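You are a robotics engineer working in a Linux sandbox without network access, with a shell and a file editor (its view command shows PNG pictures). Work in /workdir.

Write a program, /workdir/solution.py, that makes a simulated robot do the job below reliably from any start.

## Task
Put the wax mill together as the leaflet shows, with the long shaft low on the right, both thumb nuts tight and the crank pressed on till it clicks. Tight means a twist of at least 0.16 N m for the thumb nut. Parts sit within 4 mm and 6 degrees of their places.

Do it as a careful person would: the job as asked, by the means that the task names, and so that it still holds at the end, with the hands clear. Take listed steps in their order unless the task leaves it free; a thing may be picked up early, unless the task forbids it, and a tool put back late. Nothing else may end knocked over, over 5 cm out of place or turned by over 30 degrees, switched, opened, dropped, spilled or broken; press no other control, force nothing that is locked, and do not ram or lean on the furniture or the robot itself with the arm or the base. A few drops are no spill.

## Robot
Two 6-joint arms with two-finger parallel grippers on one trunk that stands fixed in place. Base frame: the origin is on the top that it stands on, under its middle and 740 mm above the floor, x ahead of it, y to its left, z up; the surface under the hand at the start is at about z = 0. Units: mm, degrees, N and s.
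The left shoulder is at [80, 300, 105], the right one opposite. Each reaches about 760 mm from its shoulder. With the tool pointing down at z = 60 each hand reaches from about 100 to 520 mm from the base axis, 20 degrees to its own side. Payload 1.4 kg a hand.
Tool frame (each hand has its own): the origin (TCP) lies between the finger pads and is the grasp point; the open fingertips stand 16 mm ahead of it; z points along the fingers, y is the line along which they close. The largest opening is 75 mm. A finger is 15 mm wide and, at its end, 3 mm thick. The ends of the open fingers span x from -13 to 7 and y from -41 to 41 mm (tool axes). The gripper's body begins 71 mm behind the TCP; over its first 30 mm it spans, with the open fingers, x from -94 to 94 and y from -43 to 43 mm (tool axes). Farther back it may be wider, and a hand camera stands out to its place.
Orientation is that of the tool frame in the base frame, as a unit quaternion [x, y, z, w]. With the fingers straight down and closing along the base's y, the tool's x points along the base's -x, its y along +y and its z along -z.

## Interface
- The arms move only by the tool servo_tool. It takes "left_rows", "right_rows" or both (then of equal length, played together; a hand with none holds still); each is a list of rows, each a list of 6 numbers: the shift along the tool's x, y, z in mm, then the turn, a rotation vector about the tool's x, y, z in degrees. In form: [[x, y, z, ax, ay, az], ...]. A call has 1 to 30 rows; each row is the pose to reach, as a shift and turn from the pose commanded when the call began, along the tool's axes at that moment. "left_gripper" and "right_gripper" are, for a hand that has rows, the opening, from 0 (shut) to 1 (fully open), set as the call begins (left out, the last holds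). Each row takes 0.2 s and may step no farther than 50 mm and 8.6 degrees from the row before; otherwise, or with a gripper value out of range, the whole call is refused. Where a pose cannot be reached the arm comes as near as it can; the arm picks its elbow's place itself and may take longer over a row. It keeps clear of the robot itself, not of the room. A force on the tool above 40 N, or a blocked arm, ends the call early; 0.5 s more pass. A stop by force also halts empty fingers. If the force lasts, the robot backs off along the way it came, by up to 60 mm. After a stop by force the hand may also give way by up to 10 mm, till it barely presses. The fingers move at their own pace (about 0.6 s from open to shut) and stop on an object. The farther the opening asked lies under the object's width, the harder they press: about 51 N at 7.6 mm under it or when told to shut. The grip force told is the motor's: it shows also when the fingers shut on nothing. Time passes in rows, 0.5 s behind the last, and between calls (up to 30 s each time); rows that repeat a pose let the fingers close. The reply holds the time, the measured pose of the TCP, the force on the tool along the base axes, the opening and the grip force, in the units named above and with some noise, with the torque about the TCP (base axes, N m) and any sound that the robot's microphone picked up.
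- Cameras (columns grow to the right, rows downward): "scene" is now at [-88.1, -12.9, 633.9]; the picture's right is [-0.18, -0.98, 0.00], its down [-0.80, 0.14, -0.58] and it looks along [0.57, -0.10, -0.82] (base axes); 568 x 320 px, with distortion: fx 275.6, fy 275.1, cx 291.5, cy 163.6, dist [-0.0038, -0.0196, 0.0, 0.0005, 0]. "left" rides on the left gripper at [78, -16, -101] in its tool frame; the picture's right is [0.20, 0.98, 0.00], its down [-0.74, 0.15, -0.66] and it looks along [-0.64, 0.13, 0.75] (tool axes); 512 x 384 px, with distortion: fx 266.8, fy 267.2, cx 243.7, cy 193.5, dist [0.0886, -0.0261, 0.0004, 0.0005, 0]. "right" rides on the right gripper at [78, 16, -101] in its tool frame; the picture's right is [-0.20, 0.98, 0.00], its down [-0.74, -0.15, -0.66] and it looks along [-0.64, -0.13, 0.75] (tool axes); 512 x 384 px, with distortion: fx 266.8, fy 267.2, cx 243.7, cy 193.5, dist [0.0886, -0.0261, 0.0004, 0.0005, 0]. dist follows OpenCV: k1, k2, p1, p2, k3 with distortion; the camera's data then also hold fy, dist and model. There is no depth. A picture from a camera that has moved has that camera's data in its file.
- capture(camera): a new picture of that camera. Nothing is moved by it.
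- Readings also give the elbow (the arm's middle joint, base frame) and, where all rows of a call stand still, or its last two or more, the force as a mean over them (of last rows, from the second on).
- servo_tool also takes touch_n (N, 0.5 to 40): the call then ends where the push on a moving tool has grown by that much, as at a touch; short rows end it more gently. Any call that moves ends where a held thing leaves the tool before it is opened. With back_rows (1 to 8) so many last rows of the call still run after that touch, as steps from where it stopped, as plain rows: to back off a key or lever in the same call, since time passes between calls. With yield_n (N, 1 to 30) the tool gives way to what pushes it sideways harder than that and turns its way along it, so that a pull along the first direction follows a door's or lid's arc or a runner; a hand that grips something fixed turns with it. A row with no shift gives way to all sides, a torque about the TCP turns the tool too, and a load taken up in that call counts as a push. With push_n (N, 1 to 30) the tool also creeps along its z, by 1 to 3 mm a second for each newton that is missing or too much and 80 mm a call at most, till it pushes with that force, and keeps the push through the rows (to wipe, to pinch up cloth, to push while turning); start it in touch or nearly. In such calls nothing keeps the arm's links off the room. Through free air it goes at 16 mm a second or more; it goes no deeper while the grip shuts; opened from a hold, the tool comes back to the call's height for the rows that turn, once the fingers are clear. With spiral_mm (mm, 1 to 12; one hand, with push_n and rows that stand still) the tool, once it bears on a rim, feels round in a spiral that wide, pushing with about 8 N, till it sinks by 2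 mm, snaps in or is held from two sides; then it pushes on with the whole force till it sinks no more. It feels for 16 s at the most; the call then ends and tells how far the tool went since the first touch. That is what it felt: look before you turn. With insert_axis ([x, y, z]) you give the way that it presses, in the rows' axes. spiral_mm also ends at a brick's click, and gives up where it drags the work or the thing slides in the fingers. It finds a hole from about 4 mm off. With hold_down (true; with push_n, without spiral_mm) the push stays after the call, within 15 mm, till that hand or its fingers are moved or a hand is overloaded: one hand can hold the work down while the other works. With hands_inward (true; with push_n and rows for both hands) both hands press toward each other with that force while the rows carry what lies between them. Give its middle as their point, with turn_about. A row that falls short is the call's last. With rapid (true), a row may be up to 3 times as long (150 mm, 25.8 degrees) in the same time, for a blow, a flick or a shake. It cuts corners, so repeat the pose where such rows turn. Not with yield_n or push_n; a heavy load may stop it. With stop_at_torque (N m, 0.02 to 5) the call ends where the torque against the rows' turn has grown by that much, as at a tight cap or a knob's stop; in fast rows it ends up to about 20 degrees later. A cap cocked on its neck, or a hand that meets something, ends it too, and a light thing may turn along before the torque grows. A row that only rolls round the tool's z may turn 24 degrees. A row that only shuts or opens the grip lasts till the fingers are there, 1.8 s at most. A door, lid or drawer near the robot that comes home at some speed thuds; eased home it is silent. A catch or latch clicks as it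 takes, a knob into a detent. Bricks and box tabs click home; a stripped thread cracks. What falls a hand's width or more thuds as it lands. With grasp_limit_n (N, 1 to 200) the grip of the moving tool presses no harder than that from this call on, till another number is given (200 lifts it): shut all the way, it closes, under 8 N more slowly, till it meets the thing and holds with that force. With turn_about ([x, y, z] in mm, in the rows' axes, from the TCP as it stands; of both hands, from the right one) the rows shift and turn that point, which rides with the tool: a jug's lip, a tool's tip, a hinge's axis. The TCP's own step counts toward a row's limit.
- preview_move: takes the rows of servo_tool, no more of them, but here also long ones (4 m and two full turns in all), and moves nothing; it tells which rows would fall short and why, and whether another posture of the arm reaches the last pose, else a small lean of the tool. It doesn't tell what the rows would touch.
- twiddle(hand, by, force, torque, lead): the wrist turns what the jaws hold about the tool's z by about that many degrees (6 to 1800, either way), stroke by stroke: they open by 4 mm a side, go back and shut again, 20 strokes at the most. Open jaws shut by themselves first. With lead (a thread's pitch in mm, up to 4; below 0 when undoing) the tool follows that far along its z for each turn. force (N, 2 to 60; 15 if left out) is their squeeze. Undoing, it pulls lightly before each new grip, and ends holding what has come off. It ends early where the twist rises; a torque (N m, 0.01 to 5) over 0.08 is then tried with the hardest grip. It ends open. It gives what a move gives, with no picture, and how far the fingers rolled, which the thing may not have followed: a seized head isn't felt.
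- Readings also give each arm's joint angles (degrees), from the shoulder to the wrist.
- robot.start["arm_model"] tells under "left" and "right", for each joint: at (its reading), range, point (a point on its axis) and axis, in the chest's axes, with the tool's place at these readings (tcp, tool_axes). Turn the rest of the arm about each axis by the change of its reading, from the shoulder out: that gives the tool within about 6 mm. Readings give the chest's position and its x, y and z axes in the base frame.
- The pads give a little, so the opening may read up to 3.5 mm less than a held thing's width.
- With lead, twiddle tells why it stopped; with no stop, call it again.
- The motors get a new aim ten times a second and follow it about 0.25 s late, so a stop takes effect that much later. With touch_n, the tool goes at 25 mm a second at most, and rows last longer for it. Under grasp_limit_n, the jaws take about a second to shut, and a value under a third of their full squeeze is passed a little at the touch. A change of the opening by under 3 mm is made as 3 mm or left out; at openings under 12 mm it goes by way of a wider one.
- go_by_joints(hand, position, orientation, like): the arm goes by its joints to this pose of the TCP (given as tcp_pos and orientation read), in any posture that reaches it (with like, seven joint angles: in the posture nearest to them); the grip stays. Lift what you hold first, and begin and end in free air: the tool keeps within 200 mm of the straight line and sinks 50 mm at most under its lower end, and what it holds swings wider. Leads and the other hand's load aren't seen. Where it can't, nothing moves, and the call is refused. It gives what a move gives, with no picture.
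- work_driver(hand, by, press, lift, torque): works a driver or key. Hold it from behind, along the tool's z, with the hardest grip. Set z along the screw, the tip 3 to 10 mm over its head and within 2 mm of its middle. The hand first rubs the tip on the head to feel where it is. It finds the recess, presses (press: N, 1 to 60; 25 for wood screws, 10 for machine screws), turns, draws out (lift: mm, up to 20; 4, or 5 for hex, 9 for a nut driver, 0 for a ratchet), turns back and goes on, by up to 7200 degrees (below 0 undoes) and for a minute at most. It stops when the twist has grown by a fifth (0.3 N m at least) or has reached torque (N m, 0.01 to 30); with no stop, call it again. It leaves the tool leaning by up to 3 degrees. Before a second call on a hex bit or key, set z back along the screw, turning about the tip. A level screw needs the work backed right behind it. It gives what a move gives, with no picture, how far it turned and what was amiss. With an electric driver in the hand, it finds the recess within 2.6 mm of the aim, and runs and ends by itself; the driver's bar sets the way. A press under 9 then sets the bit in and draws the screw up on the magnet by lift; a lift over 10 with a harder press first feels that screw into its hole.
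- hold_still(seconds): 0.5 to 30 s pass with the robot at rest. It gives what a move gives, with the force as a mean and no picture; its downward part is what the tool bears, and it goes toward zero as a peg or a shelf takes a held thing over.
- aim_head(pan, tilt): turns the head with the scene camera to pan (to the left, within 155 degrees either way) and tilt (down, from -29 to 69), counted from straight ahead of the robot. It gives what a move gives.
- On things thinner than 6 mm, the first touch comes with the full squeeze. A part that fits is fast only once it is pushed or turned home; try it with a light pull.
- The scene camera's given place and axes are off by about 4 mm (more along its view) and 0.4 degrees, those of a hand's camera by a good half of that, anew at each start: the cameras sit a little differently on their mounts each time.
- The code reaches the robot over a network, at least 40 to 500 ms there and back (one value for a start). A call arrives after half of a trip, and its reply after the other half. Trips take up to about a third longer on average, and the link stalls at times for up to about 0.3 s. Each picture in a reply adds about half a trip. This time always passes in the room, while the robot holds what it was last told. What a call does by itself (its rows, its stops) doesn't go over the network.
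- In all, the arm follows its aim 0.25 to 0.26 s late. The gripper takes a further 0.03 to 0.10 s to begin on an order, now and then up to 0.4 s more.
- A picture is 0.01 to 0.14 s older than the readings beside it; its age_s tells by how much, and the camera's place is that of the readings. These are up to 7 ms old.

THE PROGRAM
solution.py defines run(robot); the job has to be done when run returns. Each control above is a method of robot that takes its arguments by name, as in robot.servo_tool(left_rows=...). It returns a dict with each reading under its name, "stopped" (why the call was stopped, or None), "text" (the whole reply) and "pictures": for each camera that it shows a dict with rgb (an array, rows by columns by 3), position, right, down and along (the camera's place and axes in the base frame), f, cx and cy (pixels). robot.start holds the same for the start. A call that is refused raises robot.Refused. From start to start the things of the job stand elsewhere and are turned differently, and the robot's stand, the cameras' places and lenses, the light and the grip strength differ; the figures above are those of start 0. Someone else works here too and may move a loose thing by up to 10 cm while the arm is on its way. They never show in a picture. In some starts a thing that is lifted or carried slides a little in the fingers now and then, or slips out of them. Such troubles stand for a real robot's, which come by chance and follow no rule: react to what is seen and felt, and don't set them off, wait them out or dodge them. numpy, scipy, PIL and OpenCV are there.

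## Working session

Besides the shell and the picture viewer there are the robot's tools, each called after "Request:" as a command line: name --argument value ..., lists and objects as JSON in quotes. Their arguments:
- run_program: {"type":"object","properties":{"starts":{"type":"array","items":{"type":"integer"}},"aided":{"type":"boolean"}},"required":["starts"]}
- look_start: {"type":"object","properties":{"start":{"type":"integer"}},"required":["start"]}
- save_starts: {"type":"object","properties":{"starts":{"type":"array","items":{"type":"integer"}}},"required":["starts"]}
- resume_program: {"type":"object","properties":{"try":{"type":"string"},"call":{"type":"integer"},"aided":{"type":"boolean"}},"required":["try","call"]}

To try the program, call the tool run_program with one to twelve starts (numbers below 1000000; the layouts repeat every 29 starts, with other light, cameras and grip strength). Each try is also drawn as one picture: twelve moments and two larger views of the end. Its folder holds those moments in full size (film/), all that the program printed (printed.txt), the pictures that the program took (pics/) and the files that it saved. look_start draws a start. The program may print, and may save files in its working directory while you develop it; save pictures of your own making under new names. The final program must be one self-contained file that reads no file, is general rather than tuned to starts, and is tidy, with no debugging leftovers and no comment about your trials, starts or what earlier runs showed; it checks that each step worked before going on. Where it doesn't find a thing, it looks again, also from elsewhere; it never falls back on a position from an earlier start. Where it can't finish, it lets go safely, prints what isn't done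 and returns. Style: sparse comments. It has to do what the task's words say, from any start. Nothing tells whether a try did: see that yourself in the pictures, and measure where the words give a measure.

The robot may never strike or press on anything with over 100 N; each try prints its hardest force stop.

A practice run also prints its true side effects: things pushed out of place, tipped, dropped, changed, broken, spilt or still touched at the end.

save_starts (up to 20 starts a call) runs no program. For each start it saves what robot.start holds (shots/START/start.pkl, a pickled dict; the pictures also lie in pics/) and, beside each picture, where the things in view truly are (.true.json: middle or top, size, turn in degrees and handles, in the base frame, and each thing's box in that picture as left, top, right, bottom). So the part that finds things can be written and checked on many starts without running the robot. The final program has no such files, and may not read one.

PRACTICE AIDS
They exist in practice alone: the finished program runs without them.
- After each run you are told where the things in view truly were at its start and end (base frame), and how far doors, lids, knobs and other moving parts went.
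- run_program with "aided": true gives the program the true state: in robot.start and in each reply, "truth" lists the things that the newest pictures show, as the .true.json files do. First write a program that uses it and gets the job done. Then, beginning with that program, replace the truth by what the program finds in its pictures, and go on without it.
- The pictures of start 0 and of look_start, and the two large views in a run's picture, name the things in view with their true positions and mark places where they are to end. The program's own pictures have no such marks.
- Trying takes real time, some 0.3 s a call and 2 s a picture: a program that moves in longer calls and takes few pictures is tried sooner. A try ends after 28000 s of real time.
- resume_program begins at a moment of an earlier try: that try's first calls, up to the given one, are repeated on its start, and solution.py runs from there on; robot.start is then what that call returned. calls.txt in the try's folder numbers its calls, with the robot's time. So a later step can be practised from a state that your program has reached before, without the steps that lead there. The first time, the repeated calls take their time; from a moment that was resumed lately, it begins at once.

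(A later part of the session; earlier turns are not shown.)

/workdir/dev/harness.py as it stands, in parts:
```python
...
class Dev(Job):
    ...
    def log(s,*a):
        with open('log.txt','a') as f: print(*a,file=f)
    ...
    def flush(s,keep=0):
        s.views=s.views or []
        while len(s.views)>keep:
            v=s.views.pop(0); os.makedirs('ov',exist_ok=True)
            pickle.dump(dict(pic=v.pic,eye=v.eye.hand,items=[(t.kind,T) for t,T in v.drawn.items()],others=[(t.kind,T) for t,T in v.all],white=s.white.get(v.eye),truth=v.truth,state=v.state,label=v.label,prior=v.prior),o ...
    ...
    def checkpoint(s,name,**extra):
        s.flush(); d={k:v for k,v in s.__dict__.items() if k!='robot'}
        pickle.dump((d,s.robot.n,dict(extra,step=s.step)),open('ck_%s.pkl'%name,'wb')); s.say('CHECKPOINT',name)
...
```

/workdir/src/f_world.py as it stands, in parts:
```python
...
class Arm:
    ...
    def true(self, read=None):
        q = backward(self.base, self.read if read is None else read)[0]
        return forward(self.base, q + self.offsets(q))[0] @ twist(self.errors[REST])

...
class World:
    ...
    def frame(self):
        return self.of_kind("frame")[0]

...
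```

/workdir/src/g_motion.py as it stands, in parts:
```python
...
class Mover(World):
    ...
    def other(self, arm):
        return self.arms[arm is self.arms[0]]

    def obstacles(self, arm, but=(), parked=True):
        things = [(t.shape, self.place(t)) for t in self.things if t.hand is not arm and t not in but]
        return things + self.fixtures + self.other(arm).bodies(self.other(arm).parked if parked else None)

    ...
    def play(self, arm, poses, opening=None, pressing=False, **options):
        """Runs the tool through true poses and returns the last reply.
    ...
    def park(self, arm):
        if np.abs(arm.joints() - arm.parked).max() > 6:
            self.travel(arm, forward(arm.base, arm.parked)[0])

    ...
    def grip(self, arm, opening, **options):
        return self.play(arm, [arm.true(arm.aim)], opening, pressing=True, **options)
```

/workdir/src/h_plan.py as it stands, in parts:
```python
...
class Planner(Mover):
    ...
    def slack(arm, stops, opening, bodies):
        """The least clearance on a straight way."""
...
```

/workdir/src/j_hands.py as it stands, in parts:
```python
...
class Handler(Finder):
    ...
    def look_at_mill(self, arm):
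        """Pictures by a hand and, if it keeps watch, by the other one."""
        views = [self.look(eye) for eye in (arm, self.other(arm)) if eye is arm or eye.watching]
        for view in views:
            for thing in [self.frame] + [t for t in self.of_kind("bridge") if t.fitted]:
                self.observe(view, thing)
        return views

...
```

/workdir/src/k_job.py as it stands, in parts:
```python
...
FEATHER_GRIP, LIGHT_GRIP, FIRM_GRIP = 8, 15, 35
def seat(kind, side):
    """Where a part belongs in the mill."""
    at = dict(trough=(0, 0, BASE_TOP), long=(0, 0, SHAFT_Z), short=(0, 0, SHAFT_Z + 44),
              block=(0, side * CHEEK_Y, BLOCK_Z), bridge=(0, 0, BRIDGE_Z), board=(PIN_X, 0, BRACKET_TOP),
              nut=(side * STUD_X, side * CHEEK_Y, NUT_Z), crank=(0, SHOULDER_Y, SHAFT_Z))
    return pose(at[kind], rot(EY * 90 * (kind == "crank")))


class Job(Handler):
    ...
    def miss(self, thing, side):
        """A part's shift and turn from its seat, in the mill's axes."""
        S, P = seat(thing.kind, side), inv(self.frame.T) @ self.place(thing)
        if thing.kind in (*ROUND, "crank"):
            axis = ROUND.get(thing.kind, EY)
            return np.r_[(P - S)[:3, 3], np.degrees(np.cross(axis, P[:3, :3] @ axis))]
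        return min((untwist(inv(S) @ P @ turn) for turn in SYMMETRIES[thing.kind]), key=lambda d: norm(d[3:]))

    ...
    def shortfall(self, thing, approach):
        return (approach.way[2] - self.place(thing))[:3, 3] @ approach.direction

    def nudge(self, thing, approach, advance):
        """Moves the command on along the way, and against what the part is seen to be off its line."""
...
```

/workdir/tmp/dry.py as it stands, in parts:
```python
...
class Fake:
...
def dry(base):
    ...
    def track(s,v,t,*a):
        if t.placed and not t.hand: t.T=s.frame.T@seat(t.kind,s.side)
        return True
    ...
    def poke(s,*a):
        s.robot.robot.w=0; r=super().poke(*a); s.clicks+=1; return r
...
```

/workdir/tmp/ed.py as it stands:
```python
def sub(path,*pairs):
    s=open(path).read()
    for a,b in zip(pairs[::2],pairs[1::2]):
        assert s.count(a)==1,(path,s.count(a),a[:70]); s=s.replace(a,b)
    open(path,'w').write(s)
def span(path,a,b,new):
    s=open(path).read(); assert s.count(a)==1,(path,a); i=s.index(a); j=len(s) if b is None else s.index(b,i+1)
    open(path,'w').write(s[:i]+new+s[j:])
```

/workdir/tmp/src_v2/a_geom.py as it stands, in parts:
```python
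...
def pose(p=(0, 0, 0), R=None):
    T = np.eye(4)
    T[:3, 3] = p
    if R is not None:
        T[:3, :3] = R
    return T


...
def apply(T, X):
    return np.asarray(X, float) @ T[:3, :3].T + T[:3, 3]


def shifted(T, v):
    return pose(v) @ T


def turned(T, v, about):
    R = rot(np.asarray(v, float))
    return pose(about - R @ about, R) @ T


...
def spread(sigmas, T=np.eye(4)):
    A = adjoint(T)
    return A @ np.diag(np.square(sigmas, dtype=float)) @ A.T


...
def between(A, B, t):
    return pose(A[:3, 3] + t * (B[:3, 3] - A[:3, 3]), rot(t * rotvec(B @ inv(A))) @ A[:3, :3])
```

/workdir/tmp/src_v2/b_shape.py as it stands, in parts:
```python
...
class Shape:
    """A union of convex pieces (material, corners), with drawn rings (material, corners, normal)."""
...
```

```bash
cd /workdir; cat src/k*.py dev/harness.py
```

```text
from j_hands import *


# ---------------------------------------------------------------- the job

STEPS = [("trough", 1), ("long", 1), ("short", 1), ("block", 1), ("block", -1), ("bridge", 1),
         ("nut", 1), ("nut", -1), ("board", 1), ("crank", 1)]
STROKE, THREAD_PITCH, TIGHT = 100, 1.25, 0.25
FEATHER_GRIP, LIGHT_GRIP, FIRM_GRIP = 8, 15, 35


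def seat(kind, side):
    """Where a part belongs in the mill."""
    at = dict(trough=(0, 0, BASE_TOP), long=(0, 0, SHAFT_Z), short=(0, 0, SHAFT_Z + 44),
              block=(0, side * CHEEK_Y, BLOCK_Z), bridge=(0, 0, BRIDGE_Z), board=(PIN_X, 0, BRACKET_TOP),
              nut=(side * STUD_X, side * CHEEK_Y, NUT_Z), crank=(0, SHOULDER_Y, SHAFT_Z))
    return pose(at[kind], rot(EY * 90 * (kind == "crank")))


class Job(Handler):
    def survey(self):
        self.search("frame")
        if not self.of_kind("frame"):
            raise Trouble("the frame was not found")
        for arm in self.arms:
            self.calibrate(arm)
        self.find_all()

    def find_all(self):
        for kind in COUNT:
            if kind in self.missing():
                self.search(kind)

    def miss(self, thing, side):
        """A part's shift and turn from its seat, in the mill's axes."""
        S, P = seat(thing.kind, side), inv(self.frame.T) @ self.place(thing)
        if thing.kind in (*ROUND, "crank"):
            axis = ROUND.get(thing.kind, EY)
            return np.r_[(P - S)[:3, 3], np.degrees(np.cross(axis, P[:3, :3] @ axis))]
        return min((untwist(inv(S) @ P @ turn) for turn in SYMMETRIES[thing.kind]), key=lambda d: norm(d[3:]))

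    def sits(self, thing, side):
        miss = self.miss(thing, side) / (1 + 0.25 * thing.refits)
        if thing.kind in (*IN_CRADLE, "crank"):
            miss[1] /= 2
        return norm(miss[:3]) < 3.3 and norm(miss[3:]) < 4.5

    def look_from_afar(self, thing):
        """Looks at a part in the mill from a good place; tells whether it is there, or None if it is hidden."""
        place = self.vantage(self.arms, sample_points(thing, thing.T), lambda along: 3 * np.abs(along[:, 2] + 0.55),
                             (170, 220, 270), [thing])
        if place:
            view = self.look_from(place)
            self.observe(view, self.frame)
            return self.track([view], thing, SHAKES)

    def choose(self, kind, side):
        """A part of a kind that is not yet fitted; one that was lost over its seat is sought there first."""
        home = self.frame.T @ seat(kind, side)
        if kind in self.missing() and norm((self.last_seen.get(kind, np.zeros(3)) - home[:3, 3])[:2]) < 40:
            thing = Thing(kind, home)
            self.attach(thing, home, [1] * 6)
            if self.look_from_afar(thing):
                self.things.append(thing)
                thing.placed = self.sits(thing, side) and kind not in ("nut", "crank")
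        if all(t.fitted for t in self.of_kind(kind)):
            self.search(kind)
        loose = [t for t in self.of_kind(kind) if not t.fitted]
        if not loose:
            raise Trouble(f"the {kind} was not found")
        return max(loose, key=lambda t: (lowest(kind, t.T) > 4, side * t.T[1, 3]))

    def fetch(self, thing, side):
        """Takes a part so that it can be fitted, laying it down in between where that is needed."""
        for _ in range(6):
            self.pick(thing, side)
            thing.plan = self.plan(thing, side)
            if thing.plan.approach.frame:
                return thing.plan.approach
            self.lay_down(thing, thing.plan.approach)
        raise Trouble(f"the {thing.kind} could not be taken the right way")

    # ------------------------------------------------------------ parts that are set in

    def shortfall(self, thing, approach):
        return (approach.way[2] - self.place(thing))[:3, 3] @ approach.direction

    def nudge(self, thing, approach, advance):
        """Moves the command on along the way, and against what the part is seen to be off its line."""
        arm, P, goal, way = thing.hand, self.place(thing), approach.way[2], approach.direction
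        off = (goal - P)[:3, 3] - way * self.shortfall(thing, approach)
        turn = np.degrees(np.cross(P[:3, 1], goal[:3, 1])) if thing.kind == "crank" else rotvec(goal @ inv(P))
        aim = shifted(turned(arm.true(arm.aim), 0.8 * turn, P[:3, 3]), 0.5 * off + advance * way)
        stopped = self.press(arm, aim, aim, step=max(3, advance / 4))["stopped"]
        self.inspect(arm, True)
        return stopped

    def lower(self, thing, approach):
        """Leads a part along the last stretch, by short steps while it may catch on a rim; tells what is left."""
        arm, length = thing.hand, norm((approach.way[2] - approach.way[1])[:3, 3])
        left, stalls = self.shortfall(thing, approach), 0
        for _ in range(12):
            if left < 1.2 or stalls > (0 if left < 2.5 else 2):
                break
            step = min(left + 2.5 + 2 * stalls, 6.5 if length - left < 8 else 11 if stalls else 30)
            self.nudge(thing, approach, step - (arm.true(arm.aim) - arm.true())[:3, 3] @ approach.direction)
            before, left = left, self.shortfall(thing, approach)
            stalls = stalls + 1 if before - left < 1.5 else 0
        return left

    def feel_round(self, thing, approach):
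        arm = thing.hand
        self.grip(arm, None, push_n=8, spiral_mm=4, insert_axis=(approach.direction @ arm.true()[:3, :3]).tolist())
        arm.aim = arm.read
        self.inspect(arm, True)

    def insert(self, thing, approach, short=3.0):
        for attempt in range(4):
            left = self.lower(thing, approach)
            if left > short and attempt % 2:
                self.feel_round(thing, approach)
                left = self.lower(thing, approach)
            if left <= short:
                return
            self.press(thing.hand, pose(-2 * approach.direction) @ approach.way[1] @ inv(thing.T))
            self.align(thing, approach, 1)
        raise Trouble(f"the {thing.kind} did not go in")

    def set_in(self, thing, approach):
        self.insert(thing, approach)
        thing.placed = True
        self.let_go(thing, approach.exits)

    def check_seat(self, thing, side, arm):
        """Makes sure that a part which was let go sits in its place."""
        self.attach(thing, self.frame.T @ pose(EY * self.miss(thing, side)[1]) @ seat(thing.kind, side), [1] * 6)
        seen = arm and self.track(self.look_at_mill(arm), thing, SHAKES)
        if not (seen and self.sits(thing, side)):
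            seen = self.look_from_afar(thing)
        if seen is False:
            self.fallen.add(thing.kind)
            self.forget(thing)
        if seen is False or not self.sits(thing, side):
            thing.placed, thing.refits = False, thing.refits + 1
            raise Trouble(f"the {thing.kind} does not sit in its place")

    # ------------------------------------------------------------ nuts

    def stroke(self, thing, height, first, last):
        """The tool's poses as it turns a nut at a height from one angle to another."""
        start = thing.plan.approach.stops[2].copy()
        start[2, 3] = height
        angles = np.linspace(first, last, int(abs(last - first) / 8) + 2)
        return self.frame.T @ start @ spins(2, -angles) @ (inv(thing.T) if thing.hand else thing.grasp.T)

    def stroke_angle(self, thing):
        return -yaw_of(thing.plan.arm.true() @ inv(self.stroke(thing, NUT_Z, 0, 0)[0]))

    def start_nut(self, thing, approach):
        """Turns a nut onto its stud and keeps hold of it until a light pull shows that the thread has caught."""
        arm = thing.hand
        for _ in range(4):
            self.press(arm, self.stroke(thing, STUD_TOP - 3, 0, 0)[0], step=2)
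            self.play(arm, self.stroke(thing, STUD_TOP - 3, 0, STROKE), pressing=True)
            self.inspect(arm, True)
            if self.caught(thing):
                thing.placed = True
                return self.loose_hold(thing)
            self.play(arm, self.stroke(thing, STUD_TOP + 4, STROKE, 0))
            self.align(thing, approach, 1)
        raise Trouble("the nut did not catch the thread")

    def caught(self, thing):
        arm, low = thing.hand, thing.hand.true()
        self.press(arm, pose(7 * EZ) @ low)
        if arm.true()[2, 3] - low[2, 3] < 3.5:
            self.press(arm, low)
            return True
        return False

    def tighten(self, thing, side, arm):
        """Runs a nut down in a light grip, then turns it in a firm one until two strokes in a row meet the torque."""
        home = self.frame.T @ seat("nut", side)
        self.attach(thing, pose(EZ * max(self.miss(thing, side)[2], 0)) @ home, [0.3, 0.3, 1, 0.2, 0.2, 0.1])
        if not arm:
            arm = thing.plan.arm
            self.go(arm, self.stroke(thing, thing.T[2, 3], 0, 0)[0] @ STANDOFF, thing.grasp.opening)
            self.look_at_mill(arm)
            self.straight(arm, self.stroke(thing, thing.T[2, 3], 0, 0)[0], step=12)
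            self.settle(arm, self.stroke(thing, thing.T[2, 3], 0, 0)[0], 1.2)
        stops = 0
        for count in range(45):
            above = max(self.miss(thing, side)[2], 0)
            self.reach_back(arm, thing, NUT_Z + above, count % 3 == 0)
            firm = above < 1.5 or count > 18
            self.grip(arm, 0, grasp_limit_n=HARDEST if count > 30 else FIRM_GRIP if firm else LIGHT_GRIP)
            if abs(arm.opening - thing.grasp.width) > 4:
                self.grip(arm, 44)
                self.fallen.add("nut")
                self.forget(thing)
                raise Trouble("the nut is not on its stud")
            stopped = self.turn_nut(arm, thing, NUT_Z + above - 0.5, firm) and above < 3
            stops = stops + 1 if stopped and (not stops or self.stroke_angle(thing) < 50) else int(stopped)
            if stops == 2:
                return self.leave(arm, thing, thing.plan.approach.exits)
        raise Trouble("the nut did not get tight")

    def reach_back(self, arm, thing, height, look):
        arm.way_out = [arm.true() @ STANDOFF]
        self.run_free(arm, [arm.true(between(arm.read, arm.aim, 0.5))] * 3
                      + list(self.stroke(thing, height, self.stroke_angle(thing), 0)), opening=44, pressing=True)
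        arm.way_out = [arm.true() @ STANDOFF]
        if look:
            self.track(self.look_at_mill(arm), thing, [spread([0.1, 0.1, 1, 0.1, 0.1, 0])])

    def turn_nut(self, arm, thing, height, firm):
        """One stroke; tells whether the torque stopped it."""
        reply = self.play(arm, self.stroke(thing, height, 0, STROKE)[1:], pressing=True,
                          **dict(stop_at_torque=TIGHT) if firm else {})
        thing.T = shifted(thing.T, -EZ * THREAD_PITCH * self.stroke_angle(thing) / 360 * (height > NUT_Z - 0.5))
        return bool(reply["stopped"]) and "twist" in reply["stopped"]

    # ------------------------------------------------------------ crank

    def press_on(self, thing, approach):
        """Slips the crank onto the shaft and pushes, keeping it straight, until it is heard to click."""
        arm, self.clicks = thing.hand, 0
        self.insert(thing, approach, 9)
        for _ in range(22):
            if self.clicks or self.nudge(thing, approach, 4):
                break
        self.relax(arm)
        if not self.clicks:
            raise Trouble("the crank did not click")
        self.inspect(arm, True)
        thing.placed = True
        self.loose_hold(thing)
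        self.wind_down(arm, thing)
        self.leave(arm, thing, approach.exits)

    def wind_down(self, arm, thing):
        """Turns the crank by its handle, which rolls in a light grip, until it hangs."""
        arm.way_out = [arm.true() @ STANDOFF]
        for _ in range(3):
            P, tool = thing.T, arm.true(between(arm.read, arm.aim, 0.5))
            spin, back = np.degrees(np.arctan2(P[0, 0], -P[2, 0])), -EY * np.clip(self.miss(thing, 1)[1], 0, 3)
            if abs(spin) < 3:
                return
            handle, shares = apply(P, (HANDLE_X, -50, 0)), np.linspace(0, 1, int(abs(spin) / 7) + 2)
            ways = ([shifted(turned(tool, EY * roll * s, handle),
                             apply(turned(pose(back * s), EY * spin * s, P[:3, 3]), handle) - handle) for s in shares]
                    for roll in sorted(range(-90, 91, 10), key=lambda roll: abs(roll - spin / 2)))
            bodies = self.obstacles(arm, [thing])
            way = next((w for w in ways if self.slack(arm, [*w, w[-1] @ STANDOFF], 34, bodies) > 1.5), None)
            if not way:
                return
            self.park(self.other(arm))
            self.grip(arm, 0, grasp_limit_n=FEATHER_GRIP)
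            self.play(arm, way, pressing=True)
            arm.way_out = [arm.true() @ STANDOFF]
            self.grip(arm, thing.grasp.release)
            thing.T = turned(pose(back) @ P, EY * spin, P[:3, 3])
            self.track(self.look_at_mill(arm), thing, [spread([0.3, 2, 0.3, 0.3, turn, 0.3]) for turn in (3, 12)])

    # ------------------------------------------------------------ the order of work

    def fit(self, kind, side):
        begin = dict(nut=self.start_nut, crank=self.press_on).get(kind, self.set_in)
        complete = self.tighten if kind == "nut" else self.check_seat
        thing, arm = self.choose(kind, side), None
        if not thing.placed:
            approach = self.fetch(thing, side)
            arm = thing.hand
            self.bring(thing, approach)
            begin(thing, approach)
        complete(thing, side, arm)
        self.attach(thing, thing.T, [0.7] * 6)
        thing.fitted = True

    def recover(self):
        """Gets both hands free and into the open."""
        for arm in self.arms:
            if not arm.load and arm.squeeze > 3 and arm.opening > 1:
                self.grip(arm, arm.opening + 12)
            try:
                self.withdraw(arm)
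            except Trouble:
                if thing := arm.load:
                    approach = thing.plan.approach
                    thing.placed = bool(approach.frame) and norm((self.place(thing) - approach.way[2])[:3, 3]) < 12
                    self.let_go(thing, [None])
            if arm.load:
                self.lay_down(arm.load, self.plan(arm.load, 1, stopover=True).approach)

    def persist(self, step, *arguments):
        """Tries a step until it works, shunning what failed; now and then the loose parts are sought anew."""
        for attempt in range(10):
            self.attempt = None
            try:
                self.recover()
                if attempt % 4 == 3 and arguments:
                    for thing in [t for t in self.things if t.kind in TAKEN and lowest(t.kind, t.T) < 4]:
                        self.forget(thing)
                    self.find_all()
                step(*arguments)
                return True
            except (Trouble, np.linalg.LinAlgError) as trouble:
                self.report(trouble)
                if self.attempt:
                    self.attempt[0].shunned.append(self.attempt[1])
        return False

    def report(self, trouble):
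        print(f"Trying again: {trouble}.")

    def work(self):
        done = 0
        if self.persist(self.survey):
            while done < len(STEPS) and self.persist(self.fit, *STEPS[done]):
                done += 1
        self.persist(lambda: [self.park(arm) for arm in self.arms])
        print("Not done: " + ", ".join(kind for kind, _ in STEPS[done:]) if STEPS[done:] else "The mill is assembled.")


TAKEN = {kind for kind, _ in STEPS}


def run(robot):
    Job(robot).work()
import sys, os, pickle, time, traceback, glob
sys.path[:0]=['/workdir/src','/workdir/dev','/workdir/tmp']
import importlib
from k_job import *
import k_job
from viz import overlay, truth_pose
np.set_printoptions(linewidth=200,suppress=True,precision=1)
from viz import NAMED
NAME={id(v):k for k,v in NAMED.items()}
def _named(k): return NAMED[k]
Shape.__reduce__=lambda s:(_named,(NAME[id(s)],))
class Tap:
    limit=2200
    def __init__(s,robot,n=0):
        s.robot=robot; s.start=robot.start; s.Refused=robot.Refused; s.n=n; s.t=robot.start['time_s']; s.truth=robot.start.get('truth'); s.out=open('calls.log','w')
    def __getattr__(s,name):
        def f(**k):
            if s.t>s.limit: raise TimeoutError
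            try: r=getattr(s.robot,name)(**k)
            except s.Refused as e:
                print('REFUSED',name,e); raise
            s.n+=1; s.t=r.get('time_s',s.t); s.truth=r.get('truth',s.truth); s.last=r
            h=[h for h in HANDS if h+'_rows' in k or k.get('hand')==h]
            line='%d %.1f %s '%(s.n,s.t,name)+' '.join('%s=%s'%(a,len(b) if a.endswith('rows') and a!='back_rows' else np.round(b,2) if not isinstance(b,str) else b) for a,b in k.items())
            for x in h: line+=' | %s F%s M%s o%.1f g%.0f'%(r[x+'_tcp_pos'],r[x+'_force'],r[x+'_wrist_torque'],r[x+'_opening'],r[x+'_gripper_force'])
            extra=[l for l in r['text'].split('\n') if l and 'joints allow' not in l and not any(l.startswith(p) for p in('time_s','left_','right_','chest','head pan','truth','stops so far'))]
            s.out.write(line+' '+' '.join(extra)[:400]+'\n'); s.out.flush()
            if (r.get('stopped') and 'stop_at_torque' not in k) or 'heard' in r['text']: print('  !',s.n,' '.join(extra)[:110])
            return r
        return f
class Dev(Job):
    views=None; tracking=False; verbose=True; side=1; step=0
    def log(s,*a):
        with open('log.txt','a') as f: print(*a,file=f)
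    def say(s,*a): s.log('[%d %.0fs]'%(s.robot.n,s.robot.t),*a)
    def tell(s,*a): s.say(*a); print('[%d %.0fs]'%(s.robot.n,s.robot.t),*a,flush=True)
    def flush(s,keep=0):
        s.views=s.views or []
        while len(s.views)>keep:
            v=s.views.pop(0); os.makedirs('ov',exist_ok=True)
            pickle.dump(dict(pic=v.pic,eye=v.eye.hand,items=[(t.kind,T) for t,T in v.drawn.items()],others=[(t.kind,T) for t,T in v.all],white=s.white.get(v.eye),truth=v.truth,state=v.state,label=v.label,prior=v.prior),open('ov/%04d.pkl'%v.n,'wb'))
    def shot(s,eye,picture):
        s.flush(1); v=super().shot(eye,picture); v.drawn={}; v.truth=s.robot.truth; v.n=s.robot.n; v.pic=picture; v.label=''; v.prior=[]; s.views.append(v)
        v.state=pickle.dumps({k:x for k,x in s.__dict__.items() if k not in('robot','views')})
        v.all=[(t,s.seen_from(v,t)) for t in s.things]
        return v
    def match(s,view,thing,others=None):
        m=super().match(view,thing,others); m['thing']=thing; m['view']=view
        m['T0']=s.seen_from(view,thing)
        if thing is not s.trial and m['length']>0:
            view.prior.append((thing.kind,m['T0'],m['before'],m['share'],[(NAME[id(a)],T) for a,T in (s.in_view(view,thing) if others is None else others) if id(a) in NAME]))
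            if m['length']>0: view.label+=' %s%d'%(thing.kind[:3],100*m['share'])
        return m
    def accept(s,m):
        super().accept(m); v=m['view']; t=m['thing']
        v.drawn[t]=s.seen_from(v,t)
        if s.verbose and not s.tracking: s.log('    %d %s %s sh%.2f len%d d%s sd%s'%(v.n,v.eye.hand[0],t.kind,m['share'],m['length'],m['d'],np.sqrt(np.diag(m['after']))))
    def add(s,kind,T,view):
        n=len(s.things); super().add(kind,T,view); s.say('add',kind,T[:2,3],round(yaw_of(T)),'up',T[2,:3],len(s.things)>n)
    def plan(s,thing,side,**k):
        p=super().plan(thing,side,**k); g=p.grasp.T; w=p.approach.way[2]
        s.say('plan',thing.kind,p.arm.hand,'w',p.grasp.width,'pad',apply(g,8*EZ),'z',g[:3,2].round(2).tolist(),'final c%.1f'%p.approach.cost if p.approach.frame else 'hop %s'%w[:2,3])
        return p
    def inspect(s,arm,*a,**k):
        t=arm.load; r=super().inspect(arm,*a,**k); P=inv(s.frame.T)@s.place(t)
        s.say('held',t.kind,'at',P[:3,3],'miss',s.miss(t,s.side)[3:],'TRUE',s.true_of(t)); return r
    def true_of(s,t):
        tr=s.robot.truth
        if not tr: return ''
        tr=tr['things'] if isinstance(tr,dict) else tr
        c=apply(s.place(t),(t.shape.low+t.shape.high)/2)
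        near=[x for x in tr if truth_pose(x)[0]==t.kind]
        if not near: return '-'
        x=min(near,key=lambda x:norm(c-x['centre'])); F=s.frame.T[:3,3]; F0=np.array([round((F[0]+2)/50)*50-2,round(F[1]/50)*50,0])
        return '%s yaw %s tilt %s err %s'%(np.array(x['centre'])-F0,x['yaw'],x['tilt'],(c-F)-(np.array(x['centre'])-F0))
    def track(s,views,t,*a):
        s.tracking=True; T0=t.T; r=super().track(views,t,*a); s.tracking=False
        for v in views:
            if r: v.drawn[t]=s.seen_from(v,t)
        s.log('    %d track %s %s'%(s.robot.n,t.kind,r),*['%s:%s'%(v.eye.hand[0],'/'.join('%d'%(100*p[3]) for p in v.prior if p[0]==t.kind)) for v in views],'moved',untwist(inv(T0)@t.T))
        if not t.hand and t.placed: s.say('check',t.kind,r,s.miss(t,s.side),'TRUE',s.true_of(t))
        return r
    def post_watch(s,t,ap):
        super().post_watch(t,ap); o=s.other(t.hand); C=o.true()@o.mount
        s.say('watch',o.watching,o.hand,C[:3,3]-s.frame.T[:3,3],C[:3,2].round(2).tolist())
        if not o.watching: s.tell('no watcher for',t.kind)
    def turn_nut(s,arm,t,height,firm):
        r=super().turn_nut(arm,t,height,firm); d=arm.true()[:3,3]-t.T[:3,3]; M=arm.torque[2]+np.cross(d,arm.force)[2]/1000
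        (s.tell if r else s.say)('stroke h%.1f firm %d angle %.0f M %.2f g%.0f'%(height,firm,s.stroke_angle(t),M,arm.squeeze),r); return r
    def wind_down(s,arm,t):
        ang=lambda:round(np.degrees(np.arctan2(t.T[0,0],-t.T[2,0])))
        a=ang(); super().wind_down(arm,t); s.tell('wound',a,'->',ang())
    def report(s,e): s.tell('TROUBLE',e,[f.name for f in traceback.extract_tb(e.__traceback__)][2:][-4:])
    def bring(s,thing,approach): super().bring(thing,approach); s.checkpoint('at_%s%d'%(thing.kind,s.side),thing=thing,approach=approach)
    def checkpoint(s,name,**extra):
        s.flush(); d={k:v for k,v in s.__dict__.items() if k!='robot'}
        pickle.dump((d,s.robot.n,dict(extra,step=s.step)),open('ck_%s.pkl'%name,'wb')); s.say('CHECKPOINT',name)
def load(robot,path,cls=Dev):
    d,n,extra=pickle.load(open(path,'rb'))
    job=cls.__new__(cls); job.__dict__.update(d); job.robot=Tap(robot,n)
    return job,extra
def main(robot,resume=None,steps=STEPS,then=None,cls=Dev,first=None):
    job=None
    try:
        if resume:
            job,extra=load(robot,resume,cls); start=extra['step']
            if first: first(job,extra); start+=1
        else:
            job=cls(Tap(robot)); start=0
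            if not job.persist(job.survey): return
            if job.missing(): job.tell('missing',job.missing())
        for i in range(start,len(steps)):
            job.step=i; job.checkpoint(str(i)); job.side=steps[i][1]; job.say('STEP',steps[i])
            if not job.persist(job.fit,*steps[i]): job.tell('GAVE UP',steps[i]); break
            t=min((t for t in job.of_kind(steps[i][0]) if t.fitted),key=lambda t:norm(job.miss(t,job.side)[:3]))
            job.say('miss',t.kind,job.miss(t,job.side))
        job.checkpoint('end')
        if then: then(job)
        job.persist(lambda:[job.park(a) for a in job.arms])
    except Trouble as e: print('TROUBLE',e,[f.name for f in traceback.extract_tb(e.__traceback__)][1:])
    except Exception: traceback.print_exc(file=sys.stdout,limit=-3)
    if job: job.flush(); job.tell('end')

def replay(run,n):
    """world state before picture n of a run, and that picture's view"""
    d=pickle.load(open(glob.glob('/workdir/runs/%s*/ov/%04d.pkl'%(run,n))[0],'rb'))
    W=Job.__new__(Job); W.__dict__.update(pickle.loads(d['state']))
    eye=W.head if d['eye']=='scene' else W.arms[HANDS.index(d['eye'])]
    return W,W.shot(eye,d['pic']),d

def which(robot,*paths):
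    """the checkpoint whose readings match those that the program starts with"""
    def err(p):
        d=pickle.load(open(p,'rb'))[0]
        return sum(norm(a.read[:3,3]-robot.start[a.hand+'_tcp_pos']) for a in d['arms'])
    ps=[q for p in paths for q in glob.glob('/workdir/runs/'+p)]
    p=min(ps,key=err); print('resume',p[14:],round(err(p),1)); return p
def start_number(robot):
    def err(p): return norm(np.subtract(pickle.load(open(p,'rb'))['pictures']['scene']['position'],robot.start['pictures']['scene']['position']))
    p=min(glob.glob('/workdir/shots/*/start.pkl'),key=err)
    return int(p.split('/')[-2]) if err(p)<.3 else None
```

```bash
cd /workdir; cat tmp/dry.py tmp/dryall.sh tmp/ed.py dev/layout.py; cat tmp/show.sh; cat tmp/ovs.py; cat py; ls runs | tail -30
```

```text
from layout import *
import os; os.makedirs('/workdir/tmp/dry',exist_ok=True); os.chdir('/workdir/tmp/dry')
from harness import *
import harness
class Fake:
    class Refused(Exception): pass
    def __init__(s,n):
        s.start=pickle.load(open(f'/workdir/shots/{n}/start.pkl','rb')); s.st=dict(s.start,stopped=None,text=''); s.w=0; s.strokes=0; s.truth=None
        s.T={h:pose(s.st[h+'_tcp_pos'],Rotation.from_quat(s.st[h+'_orientation']).as_matrix()) for h in HANDS}
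    def servo_tool(s,**k):
        s.st=dict(s.st,stopped=None,text=''); s.st['time_s']+=.8
        for h in HANDS:
            if h+'_rows' in k:
                R=[np.eye(4)]+[twist(np.array(r)) for r in k[h+'_rows']]
                for a,b in zip(R,R[1:]):
                    d=untwist(inv(a)@b); assert norm(d[:3])<=50 and norm(d[3:])<=8.6
                s.T[h]=s.T[h]@R[-1]; s.st['time_s']+=.2*len(k[h+'_rows'])
                s.st[h+'_tcp_pos']=s.T[h][:3,3]; s.st[h+'_orientation']=Rotation.from_matrix(s.T[h][:3,:3]).as_quat()
            if h+'_gripper' in k: s.st[h+'_opening']=k[h+'_gripper']*75 or s.w
        if 'stop_at_torque' in k:
            s.strokes+=1
            if s.strokes%3==0: s.st['stopped']='torque'; s.st['text']='stopped torque'
        return s.st
    def __getattr__(s,n): return lambda **k:s.st
def dry(base):
  class Dry(base):
    verbose=False
    def shot(s,e,p): return None
    def match(s,*a): return dict(share=0)
    def checkpoint(s,*a,**k): pass
    def scan(s,v): pass
    def observe(s,*a): return True
    def track(s,v,t,*a):
        if t.placed and not t.hand: t.T=s.frame.T@seat(t.kind,s.side)
        return True
    def confirm(s,*a): pass
    def caught(s,t): return True
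    def close_on(s,arm,thing,turn,grasp): s.robot.robot.w=grasp.width; return super().close_on(arm,thing,turn,grasp)
    def poke(s,*a):
        s.robot.robot.w=0; r=super().poke(*a); s.clicks+=1; return r
    def search(s,kind):
        if not s.things:
            for k,T in things_of(n): s.lay(Thing(k,T),T,1,1)
            for a in s.arms: s.park(a)
        if kind in s.missing(): T=flat(420+45*len(s.of_kind(kind)),-520 if kind=='nut' else 450); s.lay(Thing(kind,T),T,1,1); print('made up',kind)
  return Dry
if __name__=='__main__':
  for n in eval(sys.argv[1]):
    if os.path.exists('log.txt'): os.remove('log.txt')
    t0=time.time(); print('start',n); main(Fake(n),cls=dry(Dev)); print('%.0f s'%(time.time()-t0))
for n in $@; do ./py tmp/dry.py "[$n]" | grep -v "torque\|made up\|poke crank"; grep "plan.*hop\|plan board\|plan crank\|poked" tmp/dry/log.txt | cut -d' ' -f3- | awk 'NR%2==0 || /hop|poked/' | cut -c1-150; done
def sub(path,*pairs):
    s=open(path).read()
    for a,b in zip(pairs[::2],pairs[1::2]):
        assert s.count(a)==1,(path,s.count(a),a[:70]); s=s.replace(a,b)
    open(path,'w').write(s)
def span(path,a,b,new):
    s=open(path).read(); assert s.count(a)==1,(path,a); i=s.index(a); j=len(s) if b is None else s.index(b,i+1)
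    open(path,'w').write(s[:i]+new+s[j:])
from viz import *
import glob
def things_of(n):
    seen={}
    for f in sorted(glob.glob(f'/workdir/shots/{n}/pics/*.true.json')):
        for t in json.load(open(f))['things']: seen[(t['name'],tuple(t['centre']))]=t
    out=[truth_pose(t) for t in seen.values()]
    s=[T for k,T in out if k=='short']; l=[T for k,T in out if k=='long']
    c=s[0][:2,3]-[45,0] if s else l[0][:2,3]+[45,0]
    return out+[('cradle',flat(*c)),('frame',flat(c[0]+35,c[1]-290))]
class Still:
    class Refused(Exception): pass
    def __init__(s,n): s.start=pickle.load(open(f'/workdir/shots/{n}/start.pkl','rb'))
#!/bin/bash
# show.sh run from to : merged log and calls
r=$(ls -d /workdir/runs/$1* | head -1)
( grep -v capture $r/calls.log | sed 's/left joints.*//; s/right joints.*//; s/servo_tool //; s/^\([0-9]*\) /\1 0 C /'; sed 's/^ *\[*\([0-9]*\) /\1 1 /' $r/log.txt ) | sort -s -n -k1,1 -k2,2 | awk -v a=$2 -v b=$3 '$1>=a && $1<=b {$2=""; print}' | grep -v "${4:-XXXX}" | cut -c1-190
# ovs.py cols scale run:n ...
from viz import *
import glob
cols=int(sys.argv[1]); sc=float(sys.argv[2]); ims=[]
for a in sys.argv[3:]:
    run,ns=a.split(':')
    for n in ns.split(','):
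        d=pickle.load(open(glob.glob('/workdir/runs/%s/ov/%04d.pkl'%(run if '_' in run else '015_start'+run,int(n)))[0],'rb')); v=View(d['pic'])
        it=[(SHAPES[k],T) for k,T in d['items']]
        ims.append(overlay(v,[(s,T,[o for o in it if o[1] is not T]) for s,T in it],sc,run[-2:]+':'+n+d['label'][:60]))
mont(ims,cols,'/workdir/tmp/a.png')
#!/bin/bash
export OMP_NUM_THREADS=1 OPENBLAS_NUM_THREADS=1 PYTHONPATH=/workdir/dev:/workdir/src:/workdir/tmp:$PYTHONPATH
exec python3 "$@"
007_start2
008_start2
008_start5
009_start0
009_start2
010_start0
010_start2
011_start0
012_start0
012_start10
012_start11
012_start18
012_start2
012_start5
013_start11
014_start11
015_start0
015_start10
015_start11
015_start13
015_start14
015_start16
015_start18
015_start2
015_start3
015_start4
015_start5
015_start7
016_start13
017_start18
```

```bash
cd /workdir; cat > tmp/t.py <<'E'
from ed import *
sub('src/k_job.py','"twist" in reply["stopped"]','"torque" in reply["stopped"]')
sub('tmp/dry.py',"""            if s.strokes%3==0: s.st['stopped']='torque'; s.st['text']='stopped torque'""",
"""            if s.strokes%5>2:
                s.st['stopped']='torque'; s.st['text']='stopped torque'; h=[h for h in HANDS if h+'_rows' in k][0]
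                s.T[h]=s.T[h]@inv(R[-1])@R[2]; s.st[h+'_tcp_pos']=s.T[h][:3,3]; s.st[h+'_orientation']=Rotation.from_matrix(s.T[h][:3,:3]).as_quat()""",
"""    def poke(s,*a):
        s.robot.robot.w=0; r=super().poke(*a); s.clicks+=1; return r
""","""    def nudge(s,t,ap,adv):
        r=super().nudge(t,ap,min(adv,s.shortfall(t,ap)))
        if t.kind=='crank' and s.shortfall(t,ap)<1: s.clicks+=1
        return r
    def start_nut(s,t,ap): super().start_nut(t,ap); t.T=shifted(t.T,-3*EZ)
""",
"if t.placed and not t.hand: t.T=s.frame.T@seat(t.kind,s.side)","if t.placed and not t.hand and t.kind not in('nut','crank'): t.T=s.frame.T@seat(t.kind,s.side)",
"    def checkpoint(s,*a,**k): pass","    def checkpoint(s,*a,**k): pass\n    def flush(s,*a): pass")
sub('dev/harness.py',"""        for v in views:
            if r: v.drawn""","""        views=[v for v in views if v]
        for v in views:
            if r: v.drawn""")
E
./py tmp/t.py; time ./py tmp/dry.py "[0]"; grep -v "track\|stroke\|held" tmp/dry/log.txt | cut -c1-170
```

```text
start 0
made up nut
[23 54s] no watcher for trough
[202 264s] stroke h180.3 firm 1 angle 15 M -0.03 g0 True
[207 270s] stroke h180.3 firm 1 angle 15 M -0.03 g0 True
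[243 334s] stroke h180.0 firm 1 angle 15 M -0.02 g0 True
[246 341s] stroke h179.9 firm 1 angle 15 M -0.02 g0 True
[299 402s] wound 100 -> 100
[306 414s] end
18 s
[15 35s] STEP ('trough', 1)
[15 35s] plan trough left w 3 pad [-27.5   4.   37. ] z [0.0, -0.42, -0.91] final c3.1
[21 46s] plan trough left w 3 pad [-27.5   4.6  38.4] z [0.0, -0.42, -0.91] final c0.8
[23 54s] watch False right [-189.3 -259.9  323.9] [0.92, -0.39, 0.01]
[23 54s] no watcher for trough
[34 65s] miss trough [0. 0. 0. 0. 0. 0.]
[34 65s] STEP ('long', 1)
[34 65s] plan long left w 44 pad [ 0.  0. -4.] z [0.0, -0.34, -0.94] final c0.0
[39 72s] plan long left w 44 pad [-0.   0.5 -2.6] z [0.0, -0.34, -0.94] final c0.0
[41 82s] watch True right [  73.7 -243.5  213.2] [-0.23, 0.88, -0.42]
[66 96s] miss long [0. 0. 0. 0. 0. 0.]
[66 96s] STEP ('short', 1)
[66 96s] plan short left w 44 pad [ 0.  0. -4.] z [0.0, 0.34, -0.94] final c0.0
[72 109s] plan short left w 44 pad [-0.  -0.5 -2.6] z [0.0, 0.34, -0.94] final c0.0
[74 117s] watch True right [-313.1  -76.8  174.6] [0.95, 0.25, -0.17]
[93 127s] miss short [0. 0. 0. 0. 0. 0.]
[93 127s] STEP ('block', 1)
[93 127s] plan block left w 27 pad [ 0.  0. 25.] z [0.64, 0.0, -0.77] final c0.0
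[99 137s] plan block left w 27 pad [-1.   0.  26.1] z [0.64, 0.0, -0.77] final c0.0
[101 145s] watch True right [   6.6 -248.6  187.6] [-0.0, 0.98, -0.17]
[120 154s] miss block [0. 0. 0. 0. 0. 0.]
[120 154s] STEP ('block', -1)
[120 154s] plan block right w 27 pad [ 0.  0. 25.] z [0.5, 0.0, -0.87] final c0.0
[126 164s] plan block right w 27 pad [-0.8  0.  26.3] z [0.5, 0.0, -0.87] final c0.0
[128 173s] watch True left [ 97.2 219.9 274.3] [-0.23, -0.88, -0.42]
[147 183s] miss block [0. 0. 0. 0. 0. 0.]
[147 183s] STEP ('bridge', 1)
[147 183s] plan bridge right w 59 pad [ 0.  0. 20.] z [0.64, 0.0, -0.77] final c0.0
[153 194s] plan bridge right w 59 pad [-1.   0.  21.1] z [0.64, 0.0, -0.77] final c0.0
[155 202s] watch True left [  5.4 261.4 197.4] [-0.0, -0.98, -0.17]
[174 212s] miss bridge [0. 0. 0. 0. 0. 0.]
[174 212s] STEP ('nut', 1)
[174 212s] plan nut right w 30 pad [ 0.   0.  14.5] z [0.71, 0.0, -0.71] final c0.0
[180 224s] plan nut right w 30 pad [-1.1  0.  15.6] z [0.71, 0.0, -0.71] final c0.0
[182 232s] watch True left [-214.1  286.8  221.8] [0.7, -0.7, -0.17]
[210 274s] miss nut [0.  0.  0.7 0.  0.  0. ]
[210 274s] STEP ('nut', -1)
[210 274s] plan nut right w 30 pad [ 0.   0.  14.5] z [0.64, 0.0, -0.77] final c0.0
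[216 285s] plan nut right w 30 pad [-1.   0.  15.6] z [0.64, 0.0, -0.77] final c0.0
[218 294s] watch True left [-198.   198.8  221.8] [0.49, -0.85, -0.17]
[249 344s] miss nut [0.  0.  0.4 0.  0.  0. ]
[249 344s] STEP ('board', 1)
[249 344s] plan board right w 48 pad [ 0. 32. 11.] z [0.0, 0.34, -0.94] final c6.3
[255 357s] plan board right w 48 pad [-0.  31.5 12.4] z [0.0, 0.34, -0.94] final c6.3
[258 369s] watch True left [-306.5  247.6  237. ] [0.64, -0.64, -0.42]
[274 377s] miss board [0. 0. 0. 0. 0. 0.]
[274 377s] STEP ('crank', 1)
[274 377s] plan crank right w 26 pad [ 57.7 -42.4   0.9] z [0.0, 0.42, -0.91] final c4.7
[280 388s] plan crank right w 26 pad [ 57.7 -43.1   2.3] z [0.0, 0.42, -0.91] final c3.3
[282 395s] watch True left [-267.6  -62.4  196.5] [0.88, -0.23, -0.42]
[299 402s] wound 100 -> 100
[304 405s] miss crank [ 0. -0.  0.  0.  0.  0.]
[306 414s] end
real	0m19.130s
user	0m18.861s
sys	0m0.135s
```

```bash
cd /workdir; cat > tmp/t.py <<'E'
from ed import *
span('src/k_job.py','    def wind_down(self, arm, thing):','    # ------------------------------------------------------------ the order','''    def winding_way(self, arm, thing, move):
        """Tool poses that take the handle through a move of the crank, rolling and leaning about it as needed."""
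        tool, handle = arm.true(between(arm.read, arm.aim, 0.5)), apply(thing.T, (HANDLE_X, -46, 0))
        bodies, spin = self.obstacles(arm, [thing]), move[4]
        for roll, lean in sorted(itertools.product(range(-75, 76, 15), range(-30, 31, 10)),
                                 key=lambda turn: abs(turn[0] - spin / 2) + 2 * abs(turn[1])):
            way = []
            for s in np.linspace(0, 1, int(abs(spin) / 7) + 2):
                at = apply(turned(pose(move[:3] * s), move[3:] * s, thing.T[:3, 3]), handle)
                way.append(shifted(turned(turned(tool, tool[:3, 1] * lean * s, handle), EY * roll * s, handle), at - handle))
            hub = [(HUB, thing.T)]
            if (self.slack(arm, [way[-1], way[-1] @ STANDOFF], 34, bodies + hub) > 1.3
                    and self.slack(arm, way, 34, bodies + hub) > 1):
                return way

    def wind_down(self, arm, thing):
        """Turns the crank by its handle, which rolls in a light grip, until it hangs."""
        arm.way_out = [arm.true() @ STANDOFF]
        self.park(self.other(arm))
        for _ in range(3):
            P = thing.T
            spin, back = np.degrees(np.arctan2(P[0, 0], -P[2, 0])), -EY * np.clip(self.miss(thing, 1)[1], 0, 3)
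            way = abs(spin) > 3 and self.winding_way(arm, thing, np.r_[back, EY * spin])
            if not way:
                return
            self.grip(arm, 0, grasp_limit_n=FEATHER_GRIP)
            self.play(arm, way, pressing=True)
            arm.way_out = [arm.true() @ STANDOFF]
            self.grip(arm, thing.grasp.release)
            thing.T = turned(pose(back) @ P, EY * spin, P[:3, 3])
            self.track(self.look_at_mill(arm), thing, [spread([0.3, 2, 0.3, 0.3, turn, 0.3]) for turn in (3, 12)])

''')
sub('src/k_job.py','FEATHER_GRIP, LIGHT_GRIP, FIRM_GRIP = 8, 15, 35\n','FEATHER_GRIP, LIGHT_GRIP, FIRM_GRIP = 8, 15, 35\nHUB = Shape(SHAPES["crank"].pieces[:1])\n')
E
./py tmp/t.py; cat > tmp/dryall.sh <<'E'
for n in $@; do mkdir -p tmp/dry$n; DRY=/workdir/tmp/dry$n ./py tmp/dry.py "[$n]" | grep -v "stroke\|made up"; grep "plan.*hop\|plan crank" tmp/dry$n/log.txt | cut -d' ' -f3- | awk 'NR%2==0' | cut -c1-150; done
E
sed -i "s#^import os; os.makedirs.*#import os; os.chdir(os.environ.get('DRY','/workdir/tmp/dry'))#" tmp/dry.py
(bash tmp/dryall.sh 0 1 2 3 4 5 6 7 8 9 > tmp/o1.txt 2>&1 &  bash tmp/dryall.sh 10 11 12 13 14 15 16 17 18 19 > tmp/o2.txt 2>&1; wait); cat tmp/o1.txt tmp/o2.txt
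```

```text
start 0
[23 54s] no watcher for trough
[304 412s] wound 100 -> 0
[309 420s] end
19 s
plan crank right w 26 pad [ 57.7 -43.1   2.3] z [0.0, 0.42, -0.91] final c3.3
start 1
[322 452s] wound 140 -> 0
[327 460s] end
30 s
plan nut right w 30 pad [-0.5  0.  15.9] z [0.34, 0.0, -0.94] hop [200. -35.]
plan crank right w 26 pad [ 57.7 -50.9   2.3] z [0.0, 0.34, -0.94] final c4.7
start 2
[320 433s] wound 100 -> 0
[325 441s] end
24 s
plan nut left w 30 pad [-7.1  0.  15.1] z [0.71, 0.0, -0.71] hop [ 165. -210.]
plan crank right w 26 pad [ 57.7 -43.1   2.3] z [0.0, 0.42, -0.91] final c3.3
start 3
[333 458s] wound 100 -> 0
[338 466s] end
32 s
plan block right w 27 pad [-0.4 -0.3 21.4] z [0.26, 0.2, -0.94] hop [ 375. -210.]
plan crank right w 6 pad [ 28.1 -21.    4.1] z [0.42, 0.0, -0.91] hop [ 358.  -271.3]
plan crank right w 26 pad [ 57.7 -43.1   2.3] z [0.0, 0.42, -0.91] final c3.3
start 4
[23 53s] no watcher for trough
[293 398s] no watcher for crank
[308 412s] wound 140 -> 0
[313 420s] end
26 s
plan nut left w 30 pad [-3.6  0.  12.7] z [0.79, 0.0, -0.61] hop [ 165. -210.]
plan crank right w 26 pad [ 57.7 -50.9   2.3] z [0.0, 0.34, -0.94] final c4.7
start 5
[322 446s] wound 100 -> 0
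[327 454s] end
25 s
plan block right w 27 pad [-1.1  0.  26.1] z [0.71, 0.0, -0.71] hop [200. -35.]
plan crank right w 26 pad [ 57.7 -43.1   2.3] z [0.0, 0.42, -0.91] final c3.3
start 6
[23 59s] no watcher for trough
[73 117s] no watcher for short
[316 452s] wound 140 -> 140
[321 460s] end
28 s
plan block right w 27 pad [-0.4  0.  26.4] z [0.26, 0.0, -0.97] hop [ 445. -280.]
plan block right w 26 pad [-0.   5.2 21.1] z [0.0, 0.79, -0.61] hop [ 445. -245.]
plan crank right w 26 pad [ 57.7 -42.9   2.3] z [0.0, 0.34, -0.94] final c4.7
start 7
[321 448s] wound 100 -> 0
[326 456s] end
25 s
plan block right w 26 pad [-0.   6.7 22.2] z [0.0, 0.38, -0.92] hop [200. -70.]
plan crank right w 26 pad [ 57.7 -43.1   2.3] z [0.0, 0.42, -0.91] final c3.3
start 8
[348 487s] wound 100 -> 0
[353 495s] end
46 s
plan trough left w 3 pad [-6.9 56.5 36.1] z [-0.71, 0.0, -0.71] hop [ 305. -140.]
plan block right w 27 pad [-0.3  0.  26.5] z [0.17, 0.0, -0.98] hop [130. -35.]
plan nut right w 30 pad [-0.5  0.  15.9] z [0.34, 0.0, -0.94] hop [ 270. -175.]
plan crank right w 26 pad [ 57.7 -43.1   2.3] z [0.0, 0.42, -0.91] final c3.3
start 9
[23 53s] no watcher for trough
[315 434s] wound 100 -> 0
[320 442s] end
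28 s
plan board right w 48 pad [-0.  68.9 13.1] z [0.0, 0.71, -0.71] hop [165.   0.]
plan crank right w 26 pad [ 57.7 -43.1   2.3] z [0.0, 0.42, -0.91] final c3.3
start 10
[322 453s] wound 140 -> 0
[327 461s] end
21 s
plan block right w 27 pad [-0.5  0.  26.4] z [0.34, 0.0, -0.94] hop [130. -70.]
plan crank right w 26 pad [ 57.7 -50.9   2.3] z [0.0, 0.34, -0.94] final c4.7
start 11
[287 420s] no watcher for board
[327 458s] wound 100 -> 0
[332 466s] end
30 s
plan block right w 27 pad [-0.5  0.  26.4] z [0.34, 0.0, -0.94] hop [130. -70.]
plan block right w 27 pad [-0.4  0.  26.4] z [0.26, 0.0, -0.97] hop [130. -70.]
plan crank right w 26 pad [ 57.7 -43.1   2.3] z [0.0, 0.42, -0.91] final c3.3
start 12
[323 452s] wound 100 -> 0
[328 460s] end
29 s
plan block right w 27 pad [-0.5  0.  26.4] z [0.34, 0.0, -0.94] hop [ 270. -105.]
plan crank right w 26 pad [ 57.7 -43.1   2.3] z [0.0, 0.42, -0.91] final c3.3
start 13
[22 52s] no watcher for trough
[314 424s] wound 100 -> 0
[319 432s] end
23 s
plan board left w 48 pad [-0.  12.9 13.1] z [0.0, 0.71, -0.71] hop [165. -35.]
plan crank right w 26 pad [ 57.7 -43.1   2.3] z [0.0, 0.42, -0.91] final c3.3
start 14
[311 431s] wound 100 -> 0
[316 439s] end
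24 s
plan crank right w 26 pad [ 57.7 -43.1   2.3] z [0.0, 0.42, -0.91] final c3.3
start 15
[322 440s] wound 100 -> 0
[327 447s] end
23 s
plan nut right w 30 pad [-0.5  0.  15.9] z [0.34, 0.0, -0.94] hop [ 270. -210.]
plan crank right w 26 pad [ 57.7 -43.1   2.3] z [0.0, 0.42, -0.91] final c3.3
start 16
[22 54s] no watcher for trough
[72 112s] no watcher for short
[317 451s] wound 140 -> 0
[322 459s] end
25 s
plan nut right w 30 pad [-0.5  0.  15.9] z [0.34, 0.0, -0.94] hop [ 340. -420.]
plan crank right w 26 pad [ 57.7 -49.1   3.4] z [0.0, -0.26, -0.97] hop [ 263.7 -338.2]
plan crank right w 26 pad [ 57.7 -50.9   2.3] z [0.0, 0.34, -0.94] final c4.7
start 17
[81 118s] no watcher for short
[301 416s] wound 100 -> 100
[306 423s] end
22 s
plan crank right w 26 pad [ 57.7 -43.1   2.3] z [0.0, 0.42, -0.91] final c3.3
start 18
[332 451s] wound 100 -> 0
[337 458s] end
29 s
plan block right w 27 pad [-0.3  0.  26.5] z [0.17, 0.0, -0.98] hop [ 305. -420.]
plan nut left w 30 pad [-7.1  0.  15.1] z [0.71, 0.0, -0.71] hop [ 165. -210.]
plan crank right w 26 pad [ 57.7 -43.1   2.3] z [0.0, 0.42, -0.91] final c3.3
start 19
[336 454s] wound 100 -> 0
[341 462s] end
27 s
plan nut right w 30 pad [-0.5  0.  15.9] z [0.34, 0.0, -0.94] hop [ 305. -280.]
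plan board right w 48 pad [ -0.  -29.1  13. ] z [0.0, 0.77, -0.64] hop [ 410. -315.]
plan crank right w 26 pad [ 57.7 -43.1   2.3] z [0.0, 0.42, -0.91] final c3.3
```

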